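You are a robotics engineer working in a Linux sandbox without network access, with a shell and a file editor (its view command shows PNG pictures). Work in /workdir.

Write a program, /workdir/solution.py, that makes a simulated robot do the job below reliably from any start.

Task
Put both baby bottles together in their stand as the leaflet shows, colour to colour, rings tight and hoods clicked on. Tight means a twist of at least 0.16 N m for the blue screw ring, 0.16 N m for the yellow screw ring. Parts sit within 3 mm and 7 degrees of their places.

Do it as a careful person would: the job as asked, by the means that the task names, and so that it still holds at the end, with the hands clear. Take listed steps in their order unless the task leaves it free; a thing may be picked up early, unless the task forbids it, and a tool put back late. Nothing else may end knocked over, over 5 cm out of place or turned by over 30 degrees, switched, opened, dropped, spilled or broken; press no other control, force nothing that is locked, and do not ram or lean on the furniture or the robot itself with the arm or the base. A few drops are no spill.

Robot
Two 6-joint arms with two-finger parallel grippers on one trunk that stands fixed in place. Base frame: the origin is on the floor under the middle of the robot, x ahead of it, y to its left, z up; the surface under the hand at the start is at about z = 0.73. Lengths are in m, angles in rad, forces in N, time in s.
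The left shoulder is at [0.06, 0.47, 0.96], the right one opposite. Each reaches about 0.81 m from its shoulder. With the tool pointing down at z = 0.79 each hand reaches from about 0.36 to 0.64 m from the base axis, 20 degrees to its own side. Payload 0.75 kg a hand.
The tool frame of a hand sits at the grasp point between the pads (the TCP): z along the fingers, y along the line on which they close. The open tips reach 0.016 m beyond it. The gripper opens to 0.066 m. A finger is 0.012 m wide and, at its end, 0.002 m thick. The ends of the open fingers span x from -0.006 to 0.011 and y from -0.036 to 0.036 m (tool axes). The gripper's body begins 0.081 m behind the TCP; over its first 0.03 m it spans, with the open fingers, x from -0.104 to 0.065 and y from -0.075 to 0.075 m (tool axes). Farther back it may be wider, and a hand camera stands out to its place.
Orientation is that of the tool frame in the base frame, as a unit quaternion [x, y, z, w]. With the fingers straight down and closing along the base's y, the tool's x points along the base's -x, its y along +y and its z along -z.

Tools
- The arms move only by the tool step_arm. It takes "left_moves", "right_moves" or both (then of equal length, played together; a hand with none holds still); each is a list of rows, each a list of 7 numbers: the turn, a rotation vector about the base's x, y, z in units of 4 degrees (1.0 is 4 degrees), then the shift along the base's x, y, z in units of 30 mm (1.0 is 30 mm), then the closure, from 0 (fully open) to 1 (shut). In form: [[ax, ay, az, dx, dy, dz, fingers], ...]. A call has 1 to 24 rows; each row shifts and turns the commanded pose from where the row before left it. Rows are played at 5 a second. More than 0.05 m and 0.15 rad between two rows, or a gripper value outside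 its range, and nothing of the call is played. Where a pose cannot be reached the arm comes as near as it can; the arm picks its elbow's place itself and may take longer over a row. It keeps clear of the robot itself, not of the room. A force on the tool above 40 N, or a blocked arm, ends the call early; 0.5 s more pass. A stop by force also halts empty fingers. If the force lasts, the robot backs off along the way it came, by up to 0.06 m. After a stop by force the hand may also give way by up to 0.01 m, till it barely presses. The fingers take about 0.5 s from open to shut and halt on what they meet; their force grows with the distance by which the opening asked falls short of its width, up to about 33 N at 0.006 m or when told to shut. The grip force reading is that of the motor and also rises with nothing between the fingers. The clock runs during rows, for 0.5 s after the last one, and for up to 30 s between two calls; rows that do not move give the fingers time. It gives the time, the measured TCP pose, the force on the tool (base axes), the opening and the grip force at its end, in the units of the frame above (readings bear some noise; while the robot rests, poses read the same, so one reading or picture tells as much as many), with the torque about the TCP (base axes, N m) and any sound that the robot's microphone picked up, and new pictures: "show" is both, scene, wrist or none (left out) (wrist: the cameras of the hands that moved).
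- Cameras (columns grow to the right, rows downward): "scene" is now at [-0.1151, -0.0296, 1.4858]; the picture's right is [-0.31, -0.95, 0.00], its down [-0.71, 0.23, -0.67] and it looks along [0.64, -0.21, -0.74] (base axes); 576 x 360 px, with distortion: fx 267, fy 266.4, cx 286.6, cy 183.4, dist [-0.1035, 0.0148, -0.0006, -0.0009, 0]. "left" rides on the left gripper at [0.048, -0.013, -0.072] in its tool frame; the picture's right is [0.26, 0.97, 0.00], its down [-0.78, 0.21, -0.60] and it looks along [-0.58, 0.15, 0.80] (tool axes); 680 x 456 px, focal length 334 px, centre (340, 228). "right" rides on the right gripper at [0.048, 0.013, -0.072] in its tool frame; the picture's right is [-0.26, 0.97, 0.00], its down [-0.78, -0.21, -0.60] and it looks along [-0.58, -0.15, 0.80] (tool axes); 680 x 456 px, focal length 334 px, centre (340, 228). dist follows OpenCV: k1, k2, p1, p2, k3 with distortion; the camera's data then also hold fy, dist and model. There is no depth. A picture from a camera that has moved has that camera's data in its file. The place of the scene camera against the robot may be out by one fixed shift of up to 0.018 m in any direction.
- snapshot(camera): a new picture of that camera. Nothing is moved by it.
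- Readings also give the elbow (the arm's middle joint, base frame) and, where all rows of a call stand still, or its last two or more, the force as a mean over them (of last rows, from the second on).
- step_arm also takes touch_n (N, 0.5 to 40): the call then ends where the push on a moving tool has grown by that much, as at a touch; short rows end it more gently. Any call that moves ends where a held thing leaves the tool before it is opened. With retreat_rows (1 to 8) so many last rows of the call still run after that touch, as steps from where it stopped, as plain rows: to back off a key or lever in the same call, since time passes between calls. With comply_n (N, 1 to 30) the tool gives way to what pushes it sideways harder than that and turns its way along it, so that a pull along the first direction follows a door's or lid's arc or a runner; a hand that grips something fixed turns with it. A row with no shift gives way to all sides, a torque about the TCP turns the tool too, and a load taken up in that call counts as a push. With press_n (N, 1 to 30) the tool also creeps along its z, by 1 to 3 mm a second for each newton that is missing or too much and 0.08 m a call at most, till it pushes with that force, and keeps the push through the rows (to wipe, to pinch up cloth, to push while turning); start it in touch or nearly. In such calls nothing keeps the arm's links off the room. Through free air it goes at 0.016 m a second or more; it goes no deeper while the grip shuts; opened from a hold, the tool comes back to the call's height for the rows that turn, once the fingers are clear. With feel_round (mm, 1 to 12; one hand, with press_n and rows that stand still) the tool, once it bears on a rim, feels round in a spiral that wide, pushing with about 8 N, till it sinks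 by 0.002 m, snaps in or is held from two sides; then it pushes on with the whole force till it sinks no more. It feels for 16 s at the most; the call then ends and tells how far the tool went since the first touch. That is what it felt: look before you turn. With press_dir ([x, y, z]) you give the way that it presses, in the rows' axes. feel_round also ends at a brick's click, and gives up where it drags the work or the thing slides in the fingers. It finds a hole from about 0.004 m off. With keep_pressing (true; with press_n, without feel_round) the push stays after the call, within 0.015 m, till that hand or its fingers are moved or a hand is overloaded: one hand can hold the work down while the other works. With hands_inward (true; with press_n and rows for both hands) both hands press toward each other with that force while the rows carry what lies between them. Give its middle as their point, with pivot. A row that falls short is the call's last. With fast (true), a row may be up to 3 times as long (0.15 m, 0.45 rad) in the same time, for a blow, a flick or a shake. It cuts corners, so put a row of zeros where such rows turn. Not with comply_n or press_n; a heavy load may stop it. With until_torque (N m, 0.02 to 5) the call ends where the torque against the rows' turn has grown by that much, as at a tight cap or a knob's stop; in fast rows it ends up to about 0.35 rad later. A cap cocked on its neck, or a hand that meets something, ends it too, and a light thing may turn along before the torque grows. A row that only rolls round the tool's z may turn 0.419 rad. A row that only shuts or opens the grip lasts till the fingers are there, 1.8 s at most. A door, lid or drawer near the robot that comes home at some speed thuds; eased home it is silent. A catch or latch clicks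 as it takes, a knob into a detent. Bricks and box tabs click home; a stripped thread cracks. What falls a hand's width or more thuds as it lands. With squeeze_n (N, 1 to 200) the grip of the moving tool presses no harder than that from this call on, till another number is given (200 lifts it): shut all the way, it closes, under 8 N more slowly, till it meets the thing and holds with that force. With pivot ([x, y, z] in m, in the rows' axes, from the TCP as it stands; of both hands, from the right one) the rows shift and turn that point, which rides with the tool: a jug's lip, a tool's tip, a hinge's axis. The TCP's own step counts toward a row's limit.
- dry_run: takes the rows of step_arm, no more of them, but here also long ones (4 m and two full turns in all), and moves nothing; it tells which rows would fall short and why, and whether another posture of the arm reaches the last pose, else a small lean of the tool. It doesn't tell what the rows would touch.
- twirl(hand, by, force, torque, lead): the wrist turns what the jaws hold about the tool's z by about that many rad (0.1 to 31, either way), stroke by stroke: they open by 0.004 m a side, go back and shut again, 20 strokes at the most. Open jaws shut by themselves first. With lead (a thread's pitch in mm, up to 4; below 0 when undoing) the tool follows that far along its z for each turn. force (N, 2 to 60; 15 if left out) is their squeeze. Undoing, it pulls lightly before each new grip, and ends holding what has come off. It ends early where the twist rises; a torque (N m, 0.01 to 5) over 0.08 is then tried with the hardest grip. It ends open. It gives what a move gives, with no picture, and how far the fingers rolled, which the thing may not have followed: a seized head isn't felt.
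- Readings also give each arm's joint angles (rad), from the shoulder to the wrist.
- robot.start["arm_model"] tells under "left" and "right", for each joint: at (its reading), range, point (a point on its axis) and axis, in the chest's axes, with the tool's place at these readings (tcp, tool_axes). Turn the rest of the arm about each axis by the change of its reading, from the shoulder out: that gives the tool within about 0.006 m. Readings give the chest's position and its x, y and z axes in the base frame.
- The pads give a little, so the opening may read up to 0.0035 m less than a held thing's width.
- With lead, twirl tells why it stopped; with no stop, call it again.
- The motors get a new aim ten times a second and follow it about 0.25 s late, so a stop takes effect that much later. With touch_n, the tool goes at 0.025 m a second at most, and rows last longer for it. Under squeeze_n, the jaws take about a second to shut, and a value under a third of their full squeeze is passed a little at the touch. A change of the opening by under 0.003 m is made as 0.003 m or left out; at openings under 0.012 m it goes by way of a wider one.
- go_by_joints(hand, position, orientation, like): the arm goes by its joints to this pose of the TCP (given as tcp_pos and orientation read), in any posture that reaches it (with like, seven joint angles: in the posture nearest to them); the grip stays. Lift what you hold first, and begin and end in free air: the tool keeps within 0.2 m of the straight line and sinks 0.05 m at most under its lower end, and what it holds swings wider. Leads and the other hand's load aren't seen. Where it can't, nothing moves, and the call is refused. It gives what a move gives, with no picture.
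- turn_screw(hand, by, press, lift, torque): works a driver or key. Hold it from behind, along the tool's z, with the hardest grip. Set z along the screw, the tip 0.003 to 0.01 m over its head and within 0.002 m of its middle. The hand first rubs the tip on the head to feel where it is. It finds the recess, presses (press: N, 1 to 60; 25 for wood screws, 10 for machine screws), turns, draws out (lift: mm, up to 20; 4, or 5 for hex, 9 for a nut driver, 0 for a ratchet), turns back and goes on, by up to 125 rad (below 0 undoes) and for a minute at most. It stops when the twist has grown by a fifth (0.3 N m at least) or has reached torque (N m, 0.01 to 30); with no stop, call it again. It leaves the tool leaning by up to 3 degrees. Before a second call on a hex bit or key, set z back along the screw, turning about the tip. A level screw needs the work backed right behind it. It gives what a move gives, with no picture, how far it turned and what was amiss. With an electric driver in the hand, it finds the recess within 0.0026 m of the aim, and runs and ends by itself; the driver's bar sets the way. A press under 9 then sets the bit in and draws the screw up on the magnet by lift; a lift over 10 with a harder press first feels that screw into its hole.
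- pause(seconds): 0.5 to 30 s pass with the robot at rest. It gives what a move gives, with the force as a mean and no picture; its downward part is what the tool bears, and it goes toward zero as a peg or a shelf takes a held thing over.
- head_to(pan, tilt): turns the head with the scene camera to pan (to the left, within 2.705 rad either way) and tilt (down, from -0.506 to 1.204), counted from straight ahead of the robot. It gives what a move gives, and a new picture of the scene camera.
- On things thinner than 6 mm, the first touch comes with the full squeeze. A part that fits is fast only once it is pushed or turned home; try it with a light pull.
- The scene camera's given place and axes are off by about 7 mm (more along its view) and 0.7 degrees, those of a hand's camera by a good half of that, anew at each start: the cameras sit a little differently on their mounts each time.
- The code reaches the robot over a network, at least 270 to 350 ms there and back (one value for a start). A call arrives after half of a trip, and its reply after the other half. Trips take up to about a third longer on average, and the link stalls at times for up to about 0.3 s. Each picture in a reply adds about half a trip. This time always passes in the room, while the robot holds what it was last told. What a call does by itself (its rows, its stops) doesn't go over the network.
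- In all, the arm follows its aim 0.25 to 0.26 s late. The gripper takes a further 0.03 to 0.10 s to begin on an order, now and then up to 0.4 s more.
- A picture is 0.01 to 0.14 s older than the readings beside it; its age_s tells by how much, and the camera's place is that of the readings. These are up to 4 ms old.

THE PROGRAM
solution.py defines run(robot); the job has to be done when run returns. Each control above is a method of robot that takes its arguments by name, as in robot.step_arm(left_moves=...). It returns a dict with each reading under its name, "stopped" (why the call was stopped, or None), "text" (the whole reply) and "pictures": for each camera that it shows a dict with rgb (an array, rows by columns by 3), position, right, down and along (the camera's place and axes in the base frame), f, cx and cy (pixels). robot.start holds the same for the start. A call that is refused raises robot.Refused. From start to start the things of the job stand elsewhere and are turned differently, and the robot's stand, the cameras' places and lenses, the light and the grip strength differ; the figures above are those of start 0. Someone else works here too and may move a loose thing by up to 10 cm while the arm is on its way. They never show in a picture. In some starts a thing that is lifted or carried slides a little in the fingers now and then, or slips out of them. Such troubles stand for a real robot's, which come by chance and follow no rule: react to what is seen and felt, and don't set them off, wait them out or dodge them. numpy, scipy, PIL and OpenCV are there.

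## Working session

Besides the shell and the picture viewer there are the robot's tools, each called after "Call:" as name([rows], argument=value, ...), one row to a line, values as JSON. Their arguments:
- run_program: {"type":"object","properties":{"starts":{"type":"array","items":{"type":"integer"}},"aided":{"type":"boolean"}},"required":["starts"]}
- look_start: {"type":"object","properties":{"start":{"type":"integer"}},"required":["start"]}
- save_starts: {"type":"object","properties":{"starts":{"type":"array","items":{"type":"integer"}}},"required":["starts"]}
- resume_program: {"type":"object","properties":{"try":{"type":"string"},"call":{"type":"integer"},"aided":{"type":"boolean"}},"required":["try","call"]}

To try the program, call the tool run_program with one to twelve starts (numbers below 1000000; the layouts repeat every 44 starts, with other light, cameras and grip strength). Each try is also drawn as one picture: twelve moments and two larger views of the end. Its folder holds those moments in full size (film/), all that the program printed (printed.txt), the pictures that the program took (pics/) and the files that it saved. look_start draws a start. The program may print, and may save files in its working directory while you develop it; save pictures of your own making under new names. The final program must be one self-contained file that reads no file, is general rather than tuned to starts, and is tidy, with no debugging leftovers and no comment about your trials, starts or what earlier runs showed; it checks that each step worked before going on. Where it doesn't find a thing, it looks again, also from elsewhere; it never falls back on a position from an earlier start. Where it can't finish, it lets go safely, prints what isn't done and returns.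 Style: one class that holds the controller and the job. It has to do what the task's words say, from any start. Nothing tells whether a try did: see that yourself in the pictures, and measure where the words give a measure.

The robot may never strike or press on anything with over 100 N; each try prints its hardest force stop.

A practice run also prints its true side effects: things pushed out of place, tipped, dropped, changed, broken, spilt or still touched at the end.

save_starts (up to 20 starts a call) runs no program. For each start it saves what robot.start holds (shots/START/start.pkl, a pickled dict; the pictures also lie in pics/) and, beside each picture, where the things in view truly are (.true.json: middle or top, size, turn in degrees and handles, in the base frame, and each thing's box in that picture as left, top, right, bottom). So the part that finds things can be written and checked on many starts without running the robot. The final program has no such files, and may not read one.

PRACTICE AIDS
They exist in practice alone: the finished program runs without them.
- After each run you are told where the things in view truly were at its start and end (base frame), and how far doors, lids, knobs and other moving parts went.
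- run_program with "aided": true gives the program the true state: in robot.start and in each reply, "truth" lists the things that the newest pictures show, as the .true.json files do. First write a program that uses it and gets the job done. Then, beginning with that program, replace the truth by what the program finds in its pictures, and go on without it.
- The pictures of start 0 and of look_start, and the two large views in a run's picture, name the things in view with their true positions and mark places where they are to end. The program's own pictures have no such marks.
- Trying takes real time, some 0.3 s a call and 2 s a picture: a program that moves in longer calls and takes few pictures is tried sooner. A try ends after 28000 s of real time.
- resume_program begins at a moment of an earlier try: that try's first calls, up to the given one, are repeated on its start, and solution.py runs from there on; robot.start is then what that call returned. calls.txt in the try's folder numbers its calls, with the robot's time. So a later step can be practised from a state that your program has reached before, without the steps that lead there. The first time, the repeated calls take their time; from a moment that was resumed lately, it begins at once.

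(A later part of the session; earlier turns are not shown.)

```bash
cd /workdir; ls; wc -l dev/p1.py dev/p2.py dev/p3.py; cat dev/p1.py
```

```text
dev
dev_bak_1
dev_bak_2
dev_bak_3
pics
runs
shots
solution.py
start0
tmp
  488 dev/p1.py
  462 dev/p2.py
  559 dev/p3.py
 1509 total
"""Puts two baby bottles together in their stand: bottles, teats, screw rings, hoods.

The hand cameras calibrate the arms against the parts. Every part is then fitted to the pictures
as a solid of revolution: before it is gripped, while it is held, and after it is let go.
"""
from types import SimpleNamespace

import cv2
import numpy as np
from scipy.spatial.transform import Rotation

UP = np.array([0.0, 0.0, 1.0])
TABLE_Z, BOARD_Z = 0.73, 0.74
LEAFLET = 0.23  # How far behind the board's middle the leaflet may stand.
WORK_AREA = np.array([[0.16, -0.66], [0.70, 0.45]])

SHOULDER = {"left": np.array([0.06, 0.47, 0.96]), "right": np.array([0.06, -0.47, 0.96])}
PARK = {"left": np.array([0.30, 0.44, 1.05]), "right": np.array([0.30, -0.47, 1.05])}
HEAD_POSES = ((-0.1, 0.85), (0.1, 0.95), (-0.3, 0.95))
UPPER_ARM, FOREARM, HAND, UPPER_ARM_BEND = 0.30594, 0.30, 0.1997, 0.1974
REACH, FINGERTIP, OPENING = 0.593, 0.016, 0.066
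CHEST_X, CHEST_Z = 0.252, 1.02
JOINT_RANGE = np.array([[-2.2, -0.3, 0.1, -1.9, 0.3, -2.85], [2.2, 1.2, 2.6, 1.9, 2.1, 2.85]])
SAG, RUN_UP = np.array([0, 0.013, 0.004, 0, 0, 0]), np.array([0, 0.04, 0.02, 0, 0, 0])
STIFFNESS = np.array([120.0, 230.0, 200.0, 25.0, 40.0, 15.0])
# Joint offsets, the camera's shift and turn on its mount, the shift of the arm's base.
CALIBRATION_SPREAD = np.array([.012, .008, .008, .04, .04, .05] + [.004] * 3 + [.007] * 3 + [.007, .004, .002])

COLOURS = ("blue", "yellow", "tan", "green", "white", "dark")
DARK = COLOURS.index("dark")
SILHOUETTE, HOLE, CREASE = range(3)
SOCKET_AT = {"blue": np.array([0, 0.055, 0.008]), "yellow": np.array([0, -0.055, 0.008])}

# Where the fingers take a part. Heights count from its foot: low is where the fingertips end, and the fingers cross
# the axis a depth behind their tips. A hold with bother serves only to get a part out of an awkward place.
HOLDS = {name: SimpleNamespace(low=low, depth=depth, width=width, squeeze=squeeze, bother=bother)
         for name, low, depth, width, squeeze, bother in (
             ("body", 0.058, 0.012, 0.054, 20, 0), ("dome", 0.0135, 0.006, 0.0316, 6, 0), ("nipple", 0.036, 0.006, 0.0128, 6, 0.5),
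             ("flange", 0.004, 0.006, 0.0428, 6, 0.5), ("rim", 0.003, 0.006, 0.054, 33, 0), ("collar", 0.0152, 0.006, 0.0472, 200, 0.5),
             ("skirt", 0.008, 0.010, 0.0531, 10, 0), ("crown", 0.02, 0.006, 0.0525, 10, 0.5), ("top", 0.048, 0.0, 0.0, 200, 0))}

# In the leaflet's order. Seat is the height over the bottle's foot at which the part is let go; it is lined up for the
# last time at gap over that, and is clear of everything under it at clear. Sway is how far a picture may turn it in
# the fingers, slack how far it may slide in them, and rests are the tilts at which it can lie.
PARTS = {
    "bottle": SimpleNamespace(holds=["body"], seat=0.0, gap=0.036, clear=0.045, within=0.0012, tries=2,
                              sway=0.08, slack=0.018, rests=(1.57, np.pi)),
    "teat": SimpleNamespace(holds=["dome", "nipple", "flange"], seat=0.1058, gap=0.011, clear=0.035, within=0.0007, tries=2,
                            sway=0.08, slack=0.006, rests=(0.96, 1.97)),
    "ring": SimpleNamespace(holds=["rim", "collar"], seat=0.107, gap=0.013, clear=0.056, within=0.0006, tries=4,
                            sway=0.08, slack=0.004, rests=(1.57, np.pi)),
    "hood": SimpleNamespace(holds=["skirt", "crown"], seat=0.1148, gap=0.012, clear=0.050, within=0.0007, tries=1,
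                            sway=0.004, slack=0.012, rests=(1.57, np.pi)),
}
ORDER = [(kind, colour) for kind in PARTS for colour in SOCKET_AT]
SOFT = ("teat", "hood")
RING_HOME, PITCH, SCREW_PRESS, TWIST = 0.1005, 0.003, 26.0, 0.16
LEANS, SPINS, RELAY_EFFORT = np.arange(-13, 14) * 0.2, np.arange(24) * np.pi / 12, 0.5


# Geometry

def unit(v):
    return v / np.maximum(np.linalg.norm(v, axis=-1, keepdims=True), 1e-12)


def sigmoid(x):
    return 1 / (1 + np.exp(-np.clip(x, -30, 30)))


def turn(vector):
    return cv2.Rodrigues(np.asarray(vector, float))[0]


def turn_of(matrix):
    return Rotation.from_matrix(matrix).as_rotvec()


def about_y(a):
    c, s = np.cos(a), np.sin(a)
    return np.array([[c, 0, s], [0, 1, 0], [-s, 0, c]])


def about_z(a):
    c, s = np.cos(a), np.sin(a)
    return np.array([[c, -s, 0], [s, c, 0], [0, 0, 1]])


def turn_between(a, b):
    axis = np.cross(a, b)
    if np.linalg.norm(axis) < 1e-9:
        return np.eye(3) if a @ b > 0 else about_y(np.pi)
    return turn(unit(axis) * np.arctan2(np.linalg.norm(axis), a @ b))


def tilt_of(axes):
    return np.arccos(np.clip(axes[2, 2], -1, 1))


def compose(a, b):
    """The pose b, given in the frame a, in the frame that a is given in. A pose is a point and axes."""
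    return a[0] + a[1] @ b[0], a[1] @ b[1]


def invert(pose):
    return -pose[0] @ pose[1], pose[1].T


def raised(pose, height):
    return pose[0] + height * UP, pose[1]


def spun(pose, angle):
    return pose[0], pose[1] @ about_z(angle)


def bearing(hand, p):
    return np.arctan2(p[1] - SHOULDER[hand][1], p[0] - SHOULDER[hand][0])


# The arm

def tool_axes(heading, lean):
    """Fingers down, closing across the heading, their tips leaning along it."""
    return about_z(heading) @ about_y(np.pi - lean)


def grasp_of(hold, lean):
    """The tool's pose in the frame of a part that it grips."""
    depth = max(hold.depth, 0.009 * np.sin(lean) ** 4)
    crossing = hold.low + 0.006 * abs(np.sin(lean)) + depth * max(np.cos(lean), 0)
    axes = tool_axes(0, lean)
    return crossing * UP - (FINGERTIP - depth) * axes[:, 2], axes


def forward(hand, q):
    waist = about_z(q[0])
    forearm = waist @ about_y(q[1] + q[2])
    axes = forearm @ about_z(q[3]) @ about_y(q[4]) @ about_z(q[5])
    elbow = SHOULDER[hand] + UPPER_ARM * waist @ about_y(q[1] + UPPER_ARM_BEND)[:, 2]
    return elbow + FOREARM * forearm[:, 2] + HAND * axes[:, 2], axes


def inverse(hand, p, axes, reach=UPPER_ARM + FOREARM - 1e-4):
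    wrist = p - HAND * axes[:, 2] - SHOULDER[hand]
    d = np.clip(np.linalg.norm(wrist), 0.05, reach)
    waist = np.arctan2(wrist[1], wrist[0])
    slope = np.arctan2(np.hypot(wrist[0], wrist[1]), wrist[2])
    upper = slope - np.arccos((UPPER_ARM ** 2 + d * d - FOREARM ** 2) / (2 * UPPER_ARM * d))
    fore = slope + np.arccos((FOREARM ** 2 + d * d - UPPER_ARM ** 2) / (2 * FOREARM * d))
    rest = (about_z(waist) @ about_y(fore)).T @ axes
    roll, pitch = np.arctan2(rest[1, 2], rest[0, 2]), np.arccos(np.clip(rest[2, 2], -1, 1))
    rest = (about_z(roll) @ about_y(pitch)).T @ rest
    shoulder = upper - UPPER_ARM_BEND
    return np.array([waist, shoulder, fore - shoulder, roll, pitch, np.arctan2(rest[1, 0], rest[0, 0])])


def jacobian(hand, q):
    p, axes = forward(hand, q)
    moved = [forward(hand, q + d) for d in np.eye(6) * 1e-5]
    return np.column_stack([np.r_[a - p, turn_of(b @ axes.T)] for a, b in moved]) / 1e-5


def camera_mount(hand):
    side = 1 if hand == "right" else -1
    right, along = unit(np.array([-0.256 * side, 0.9666, 0])), unit(np.array([-0.5767, -0.153 * side, 0.8027]))
    down = unit(np.cross(along, right))
    return np.array([0.0485, 0.013 * side, -0.0724]), np.column_stack([np.cross(down, along), down, along])


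def gripper_points():
    """Points that span the open gripper, in its tool frame."""
    fingers = [(x, side * (OPENING / 2 + thick), FINGERTIP - s) for s in np.arange(0, 0.09, 0.011) for side in (-1, 1)
               for x in (-0.006 - 0.15 * s, 0.006 + 0.25 * s) for thick in (0, 0.003 + 0.38 * s)]
    boxes = [((-0.035, -0.075, -0.12), (0.035, 0.075, -0.081)), ((-0.104, -0.045, -0.13), (0.04, 0.045, -0.081)),
             ((0.035, -0.035, -0.12), (0.07, 0.035, -0.068)), ((-0.05, -0.04, -0.22), (0.04, 0.04, -0.13))]
    grids = [np.meshgrid(*(np.linspace(a, b, 2 + int((b - a) / 0.03)) for a, b in zip(*box))) for box in boxes]
    return np.vstack([fingers] + [np.reshape(grid, (3, -1)).T for grid in grids])


GRIPPER = gripper_points()


# The things

def lathe(points, creases=()):
    """A solid of revolution from its section in mm, listed outward along the foot and then upward."""
    rz = np.array(points, float) / 1000
    sides = np.diff(rz, axis=0)
    normal = np.unwrap(np.arctan2(-sides[:, 0], sides[:, 1]))
    samples = [[*(rz[i] + t * side), normal[i]] for i, side in enumerate(sides)
               for t in np.linspace(0, 1, int(np.ceil(np.linalg.norm(side) / 0.003)) + 1)]
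    radius, height = rz.max(0)
    section = np.zeros((int(height * 4000) + 4, int(radius * 4000) + 4), np.uint8)
    cv2.fillPoly(section, [np.round(rz * 64000).astype(np.int32)], 1, shift=4)
    section = cv2.erode(section, np.ones((3, 3), np.uint8), borderType=cv2.BORDER_REPLICATE) > 0
    hull = [(r * np.cos(a), r * np.sin(a), z) for r, z in rz if r > 0 for a in np.arange(12) * np.pi / 6]
    return SimpleNamespace(round=True, radius=radius, height=height, samples=np.array(samples), section=section,
                           hull=np.array(hull), creases=[(*rz[i], normal[i - 1], normal[i]) for i in creases])


def slab(length, width, height):
    return SimpleNamespace(round=False, half=np.array([length, width]) / 2000, height=height / 1000)


SHAPES = {
    "bottle": lathe([(0, 0), (24, 0), (27, 3), (27, 89.5), (21.2, 101), (21.2, 112), (18.8, 112), (18.8, 4), (0, 4)], (5, 6)),
    "teat": lathe([(0, 0), (17, 0), (17, 6.4), (21.4, 6.4), (21.4, 9.5), (15.8, 9.5), (15.8, 20), (14.1, 26.2), (10.4, 31),
                   (5.5, 33.5), (6.4, 43.5), (5.4, 47.1), (2.9, 49.1), (0, 49.5)], (4,)),
    "ring": lathe([(22.5, 15.3), (22.5, 0), (27.1, 0), (27.1, 14), (23.6, 14), (23.6, 21), (16.5, 21), (16.5, 15.3),
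                   (22.5, 15.3)], (3, 5, 6)),
    "hood": lathe([(0, 0), (26.8, 0), (26, 30.2), (21.2, 42), (13.6, 47.5), (0, 48)]),
    "socket": lathe([(28, 0), (31.5, 0), (31.5, 30), (28, 30), (28, 0)], (2, 3)),
    "stand": slab(90, 200, 8),
    "board": slab(300, 560, 10),
}


def make_thing(kind, colour, p=(0, 0, 0), axes=np.eye(3)):
    pieces = [(SHAPES[kind], colour, np.zeros(3))]
    if kind == "stand":
        pieces += [(SHAPES["socket"], shade, at) for shade, at in SOCKET_AT.items()]
    return SimpleNamespace(kind=kind, colour=colour, name=f"{colour} {kind}", p=np.array(p, float), R=np.array(axes),
                           shape=SHAPES[kind], pieces=pieces, squash=np.ones(3), prior=None, shifted=False)


def middle_of(thing):
    return thing.p + thing.R[:, 2] * thing.shape.height / 2


def lowest(thing):
    return thing.p[2] + (thing.shape.hull @ thing.R[2]).min()


def highest(thing):
    return max(thing.p[2] + ((shape.hull + offset) @ thing.R[2]).max() for shape, _, offset in thing.pieces if shape.round)


def set_prior(thing, shift, tilt):
    """How far a thing may be from its present pose, along and about its own axes, in m and rad."""
    spread = np.r_[np.broadcast_to(shift, 3), np.broadcast_to(tilt, 2), 1e-3 if thing.shape.round else 0.1]
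    thing.prior = thing.p.copy(), thing.R.copy(), spread


def distance_to(thing, points):
    """The least distance of the points from the boxes and cylinders that enclose a thing."""
    least = np.inf
    for shape, _, offset in thing.pieces:
        local = (points - thing.p) @ thing.R - offset
        aside = np.hypot(local[:, 0], local[:, 1]) - shape.radius if shape.round else (abs(local[:, :2]) - shape.half).max(1)
        beyond = abs(local[:, 2] - shape.height / 2) - shape.height / 2
        least = min(least, np.where((aside > 0) & (beyond > 0), np.hypot(aside, beyond), np.maximum(aside, beyond)).min())
    return least


def hidden_by(shape, points, eye):
    """Which points the solid hides from the eye, both in the solid's frame."""
    hidden = np.zeros(len(points), bool)
    length = np.linalg.norm(eye - points, axis=1)
    d = (eye - points) / length[:, None]
    a = (d[:, :2] ** 2).sum(1) + 1e-12
    b = (points[:, :2] * d[:, :2]).sum(1)
    root = b * b - a * ((points[:, :2] ** 2).sum(1) - shape.radius ** 2)
    half = np.sqrt(np.maximum(root, 0))
    rise = np.where(abs(d[:, 2]) < 1e-9, 1e-9, d[:, 2])
    low, high = np.sort([-points[:, 2] / rise, (shape.height - points[:, 2]) / rise], axis=0)
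    enter = np.maximum(np.maximum((-b - half) / a, low), 0.0008)
    leave = np.minimum(np.minimum((half - b) / a, high), length)
    k = np.flatnonzero((root > 0) & (leave > enter))
    if len(k):
        steps = enter[k, None] + (leave - enter)[k, None] * np.linspace(0, 1, 40)
        at = points[k, None] + steps[..., None] * d[k, None]
        r = np.minimum((np.hypot(at[..., 0], at[..., 1]) * 4000 + 0.5).astype(int), shape.section.shape[1] - 1)
        z = (at[..., 2] * 4000 + 0.5).astype(int)
        hidden[k] = (shape.section[np.clip(z, 0, shape.section.shape[0] - 1), r] & (z > 0)).any(1)
    return hidden


def slab_contour(shape, eye):
    points, normals = [], []
    for axis in (0, 1):
        for side in (-1, 1):
            if side * eye[axis] < shape.half[axis]:
                along = np.arange(0.008 - shape.half[1 - axis], shape.half[1 - axis] - 0.007, 0.006)
                edge = np.full((len(along), 3), shape.height)
                edge[:, axis], edge[:, 1 - axis] = side * shape.half[axis], along
                normal = unit(np.cross(np.eye(3)[1 - axis], edge - eye))
                points.append(edge)
                normals.append(normal * np.sign(normal[:, axis] * side)[:, None])
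    points = np.vstack(points)
    return points, np.vstack(normals), np.full(len(points), SILHOUETTE)


def contour(shape, eye, count):
    """Edge points as the eye sees them, the normals of their planes of sight, and the kind of each edge."""
    if not shape.round:
        return slab_contour(shape, eye)
    distance, facing_eye = max(np.hypot(eye[0], eye[1]), 1e-6), np.arctan2(eye[1], eye[0])
    r, z, angle = shape.samples.T
    nr, nz = np.cos(angle), np.sin(angle)
    phi = (np.arange(count) + 0.5) * 2 * np.pi / count - np.pi
    facing = nr[:, None] * (distance * np.cos(phi) - r[:, None]) + (nz * (eye[2] - z))[:, None]
    step = np.hypot(np.diff(r), np.diff(z))
    i, j = np.nonzero((facing[:-1] * facing[1:] < 0) & ((step < 1e-9) & (np.diff(angle) > 0))[:, None])
    t = facing[i, j] / (facing[i, j] - facing[i + 1, j])
    cosine = (nr * r - nz * (eye[2] - z)) / np.maximum(nr * distance, 1e-9)
    k = np.flatnonzero((abs(cosine) < 1) & (np.r_[0, step] > 1e-9))
    at = np.r_[i, k, k]
    around = np.r_[phi[j], np.arccos(cosine[k]), -np.arccos(cosine[k])] + facing_eye
    outward = np.r_[nr[i] * (1 - t) + nr[i + 1] * t, nr[k], nr[k]]
    upward = np.r_[nz[i] * (1 - t) + nz[i + 1] * t, nz[k], nz[k]]
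    points = [np.column_stack([r[at] * np.cos(around), r[at] * np.sin(around), z[at]])]
    normals = [unit(np.column_stack([outward * np.cos(around), outward * np.sin(around), upward]))]
    for radius, height, *faces in shape.creases:
        seen = [np.cos(a) * (distance * np.cos(phi) - radius) + np.sin(a) * (eye[2] - height) > 0 for a in faces]
        around = phi[seen[0] & seen[1]] + facing_eye
        circle = np.column_stack([radius * np.cos(around), radius * np.sin(around), np.full(len(around), height)])
        points.append(circle)
        normal = unit(np.cross(np.cross(UP, circle), circle - eye))
        normals.append(np.where(normal[:, 2:] < 0, normal, -normal))
    points, normals = np.vstack(points), np.vstack(normals)
    edge = np.r_[np.where(outward < -0.01, HOLE, SILHOUETTE), np.full(len(points) - len(at), CREASE)]
    k = ~hidden_by(shape, points + normals * (edge != CREASE)[:, None] * 0.0002, eye)
    return points[k], normals[k], edge[k]


# Pictures

def colour_maps(rgb):
    """How much each pixel looks like each of COLOURS, from 0 to 255, once the light's cast is taken out."""
    smooth = cv2.GaussianBlur(rgb.astype(np.float32), (0, 0), 1.0)
    logs, light = np.log(smooth + 5), smooth.mean(2)
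    red, blue = logs[..., 0] - logs[..., 1], logs[..., 2] - logs[..., 1]
    grey = (abs(red - 0.03) < 0.13) & (abs(blue + 0.1) < 0.14)
    grey &= light > 0.6 * np.percentile(light[::4, ::4], 97)
    cast = (np.median(red[grey]), np.median(blue[grey])) if grey.sum() > 2000 else (0.03, -0.1)
    red, blue = red - np.float32(cast[0]), blue - np.float32(cast[1])
    light = light / np.float32(np.percentile(light[grey], 70) if grey.sum() > 2000 else 125)
    vivid = sigmoid((np.hypot(red, blue) - 0.2) / 0.03) * sigmoid((light - 0.13) / 0.015)
    maps = [sigmoid((blue - red - 0.3) / 0.04) * sigmoid((blue - 0.04) / 0.03),
            sigmoid((-blue - 0.44) / 0.04) * sigmoid((red + 0.06) / 0.03),
            sigmoid((red - 0.11) / 0.015) * sigmoid((blue + 0.48) / 0.03) * sigmoid((-blue - 0.17) / 0.03),
            sigmoid((-red - 0.17) / 0.03) * sigmoid((-0.03 - blue) / 0.03),
            sigmoid((light - 0.5) / 0.05) * (1 - vivid),
            sigmoid((0.32 - light) / 0.025) * (1 - vivid)]
    return (np.array(maps) * 255).astype(np.uint8)


def project(view, points):
    local = (points - view.p) @ view.R
    return local[..., :2] / np.maximum(local[..., 2:], 1e-3) * view.f + view.centre


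def on_level(view, pixels, z):
    """Where the rays through these pixels reach the height z."""
    rays = np.column_stack([(pixels - view.centre) / view.f, np.ones(len(pixels))]) @ view.R.T
    return view.p + rays * (z - view.p[2]) / np.minimum(rays[:, 2:], -1e-3)


def pixels_per_metre(view, p):
    return view.f / max((p - view.p) @ view.R[:, 2], 0.06)


def likeness(view, colour, pixels):
    """The colour maps at these pixels, from 0 to 1; outside the picture all counts as hidden."""
    x, y = np.rint(pixels[..., 0]).astype(int), np.rint(pixels[..., 1]).astype(int)
    height, width = view.maps.shape[1:]
    inside = (x >= 0) & (y >= 0) & (x < width) & (y < height)
    value = view.maps[colour, np.clip(y, 0, height - 1), np.clip(x, 0, width - 1)] / np.float32(255)
    return np.where(inside, value, np.equal(colour, DARK))


def covered(view, things, margin=5):
    """The pixels that the round pieces of these things take up."""
    mask = np.zeros(view.maps.shape[1:], np.uint8)
    for thing in things:
        for shape, _, offset in thing.pieces:
            if shape.round and (thing.p + thing.R @ offset - view.p) @ view.R[:, 2] > 0.02:
                pixels = project(view, (shape.hull + offset) @ thing.R.T + thing.p)
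                cv2.fillConvexPoly(mask, cv2.convexHull(np.clip(pixels, -5000, 5000).astype(np.int32)), 1)
    return cv2.dilate(mask, np.ones((2 * margin + 1,) * 2, np.uint8)) > 0


def outline(view, thing, others=(), count=60):
    """The edges of a thing that the view should show, less what the others hide."""
    eye = (view.p - thing.p) @ thing.R / thing.squash
    parts = []
    for shape, colour, offset in thing.pieces:
        points, normals, edge = contour(shape, eye - offset, count)
        parts.append((points + offset, normals, edge, np.full(len(points), COLOURS.index(colour)), np.full(len(points), len(parts))))
    points, normals, edge, colour, piece = (np.concatenate(x) for x in zip(*parts))
    points, normals = points * thing.squash, normals / thing.squash
    world = points @ thing.R.T + thing.p
    pixels = project(view, world)
    size = np.array(view.maps.shape[:0:-1])
    depth = (world - view.p) @ view.R[:, 2]
    k = (pixels > 3).all(1) & (pixels < size - 4).all(1) & (depth > 0.02)
    sight = unit(thing.p - view.p)
    for other in [thing] + view.held + [other for other in others if other is not thing]:
        if thing.shape.round and np.linalg.norm(np.cross(other.p - view.p, sight)) > 0.2:
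            continue
        for index, (shape, _, offset) in enumerate(other.pieces):
            free = k & (piece != index) if other is thing else k
            if shape.round and free.any():
                k[free] = ~hidden_by(shape, (world[free] - other.p) @ other.R - offset, (view.p - other.p) @ other.R - offset)
    return SimpleNamespace(points=points[k], pixels=pixels[k], depth=depth[k], edge=edge[k], colour=colour[k],
                           normals=unit((normals[k] @ thing.R.T @ view.R)[:, :2]))


def match_edges(view, thing, others, span):
    """Looks across each expected edge, span pixels either way, for the edge in the picture."""
    line = outline(view, thing, others)
    if not len(line.points):
        return None
    step = 0.5 if span <= 4 else 1.0
    offsets = np.arange(-span - step, span + step + 0.01, step)
    across, along = line.normals[:, None], line.normals[:, None, ::-1] * [-1, 1]
    at = line.pixels[:, None] + offsets[:, None] * across
    inner, outer = (sum(cv2.remap(view.image, (at + d * across + k * along).astype(np.float32), None, cv2.INTER_LINEAR,
                                  borderMode=cv2.BORDER_REPLICATE) / np.float32(300) for k in (-1.5, 0, 1.5)) for d in (-0.8, 0.8))
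    slope = np.linalg.norm(inner - outer, axis=2)
    contrast = slope / (np.linalg.norm(inner + outer, axis=2) / 2 + 30)
    under_gloss = np.maximum(2.5, 0.0015 * view.f / line.depth)[:, None, None]
    own_inside, own_deeper, own_outside = (likeness(view, line.colour[:, None], at + d * across) for d in (-2.5, -under_gloss, 2.5))
    clear = 1 - likeness(view, DARK, at + 3 * across)
    darker_outside = (inner - outer).sum(2) > 0
    plausible = np.maximum(own_inside, 0.8 * own_deeper) * np.choose(line.edge[:, None], [
        (1 - 0.6 * own_outside) * clear, np.maximum(darker_outside, 1 - own_outside), darker_outside * own_outside])
    peak = np.zeros(slope.shape, bool)
    peak[:, 1:-1] = (slope[:, 1:-1] >= slope[:, :-2]) & (slope[:, 1:-1] > slope[:, 2:])
    score = peak * plausible * np.minimum(contrast / 0.12, 1 + contrast) * np.exp(-0.5 * (offsets / span) ** 2)
    i, j = np.arange(len(at)), np.clip(score.argmax(1), 1, len(offsets) - 2)
    before, top, after = slope[i, j - 1], slope[i, j], slope[i, j + 1]
    shift = offsets[j] + step * np.clip(0.5 * (before - after) / np.minimum(before - 2 * top + after, -1e-6), -0.5, 0.5)
    k = score[i, j] > 0.12
    inward = np.where(line.edge == HOLE, -1, 1)[:, None]
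    visible = (line.edge != CREASE) & (likeness(view, DARK, line.pixels + 3 * inward * line.normals) < 0.5)
    near = abs(shift) < np.maximum(1.8, 0.00045 * view.f / line.depth)
    weights = np.minimum(score[i, j], 1)[k]
    return SimpleNamespace(view=view, thing=thing, points=line.points[k], normals=line.normals[k], scale=span / 4,
                           pixels=(line.pixels + shift[:, None] * line.normals)[k],
                           weights=weights * 4 / max(1, np.sqrt(weights.sum() / 12)) / max(1, span / 2) ** 2,
                           expected=visible.sum(), confirmed=(visible & k & near).sum())


def match_blob(view, thing, others, distance):
    """The shift in the picture, by up to that distance, at which the thing's silhouette best encloses its colour."""
    line = outline(view, thing, others, 32)
    k = np.flatnonzero((line.edge != CREASE) & (line.colour < 3))
    if len(k) < 12:
        return None
    k = k[::1 + len(k) // 70]
    span = min(distance * pixels_per_metre(view, thing.p), 80)
    step = max(2, span / 12)
    steps = np.arange(-(span // step), span // step + 1) * step
    shifts = np.stack(np.meshgrid(steps, steps), -1).reshape(-1, 1, 2)
    inner, outer = (line.pixels[k] + d * max(3, step) * line.normals[k] + shifts for d in (-1, 1))
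    score = ((likeness(view, line.colour[k], inner) - likeness(view, line.colour[k], outer))
             * (1 - likeness(view, DARK, outer))).mean(1)
    best = np.argmax(score - 0.05 * (shifts[:, 0] ** 2).sum(1) / span ** 2)
    if score[best] < 0.25:
        return None
    middle = line.points[k].mean(0)
    pixel = project(view, middle @ thing.R.T + thing.p) + shifts[best, 0]
    return SimpleNamespace(view=view, thing=thing, points=np.array([middle] * 2), normals=np.eye(2), scale=2 * step,
                           pixels=np.array([pixel] * 2), weights=np.full(2, score[best] / 4), score=score[best],
                           shift=shifts[best, 0], count=(line.edge != CREASE).sum())


def twist_equations(match):
    """Normal equations of a match for a shift and a turn of its thing about the base's origin."""
    view, thing = match.view, match.thing
    world = match.points @ thing.R.T + thing.p
    local = (world - view.p) @ view.R
    miss = ((project(view, world) - match.pixels) * match.normals).sum(1)
    depth = np.maximum(local[:, 2:], 0.01)
    slant = -(match.normals * local[:, :2] / depth).sum(1)
    gradient = np.column_stack([match.normals, slant]) * view.f / depth @ view.R.T
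    rows = np.column_stack([gradient, np.cross(world, gradient)])
    weights = match.weights / (1 + (miss / match.scale) ** 2)
    return (rows.T * weights) @ rows, rows.T @ (weights * miss)


def twist_about(p, axes):
    """Maps a shift of p along the given axes and a turn about them to a twist about the origin."""
    return np.block([[axes, np.cross(p, axes.T).T], [np.zeros((3, 3)), axes]])
```

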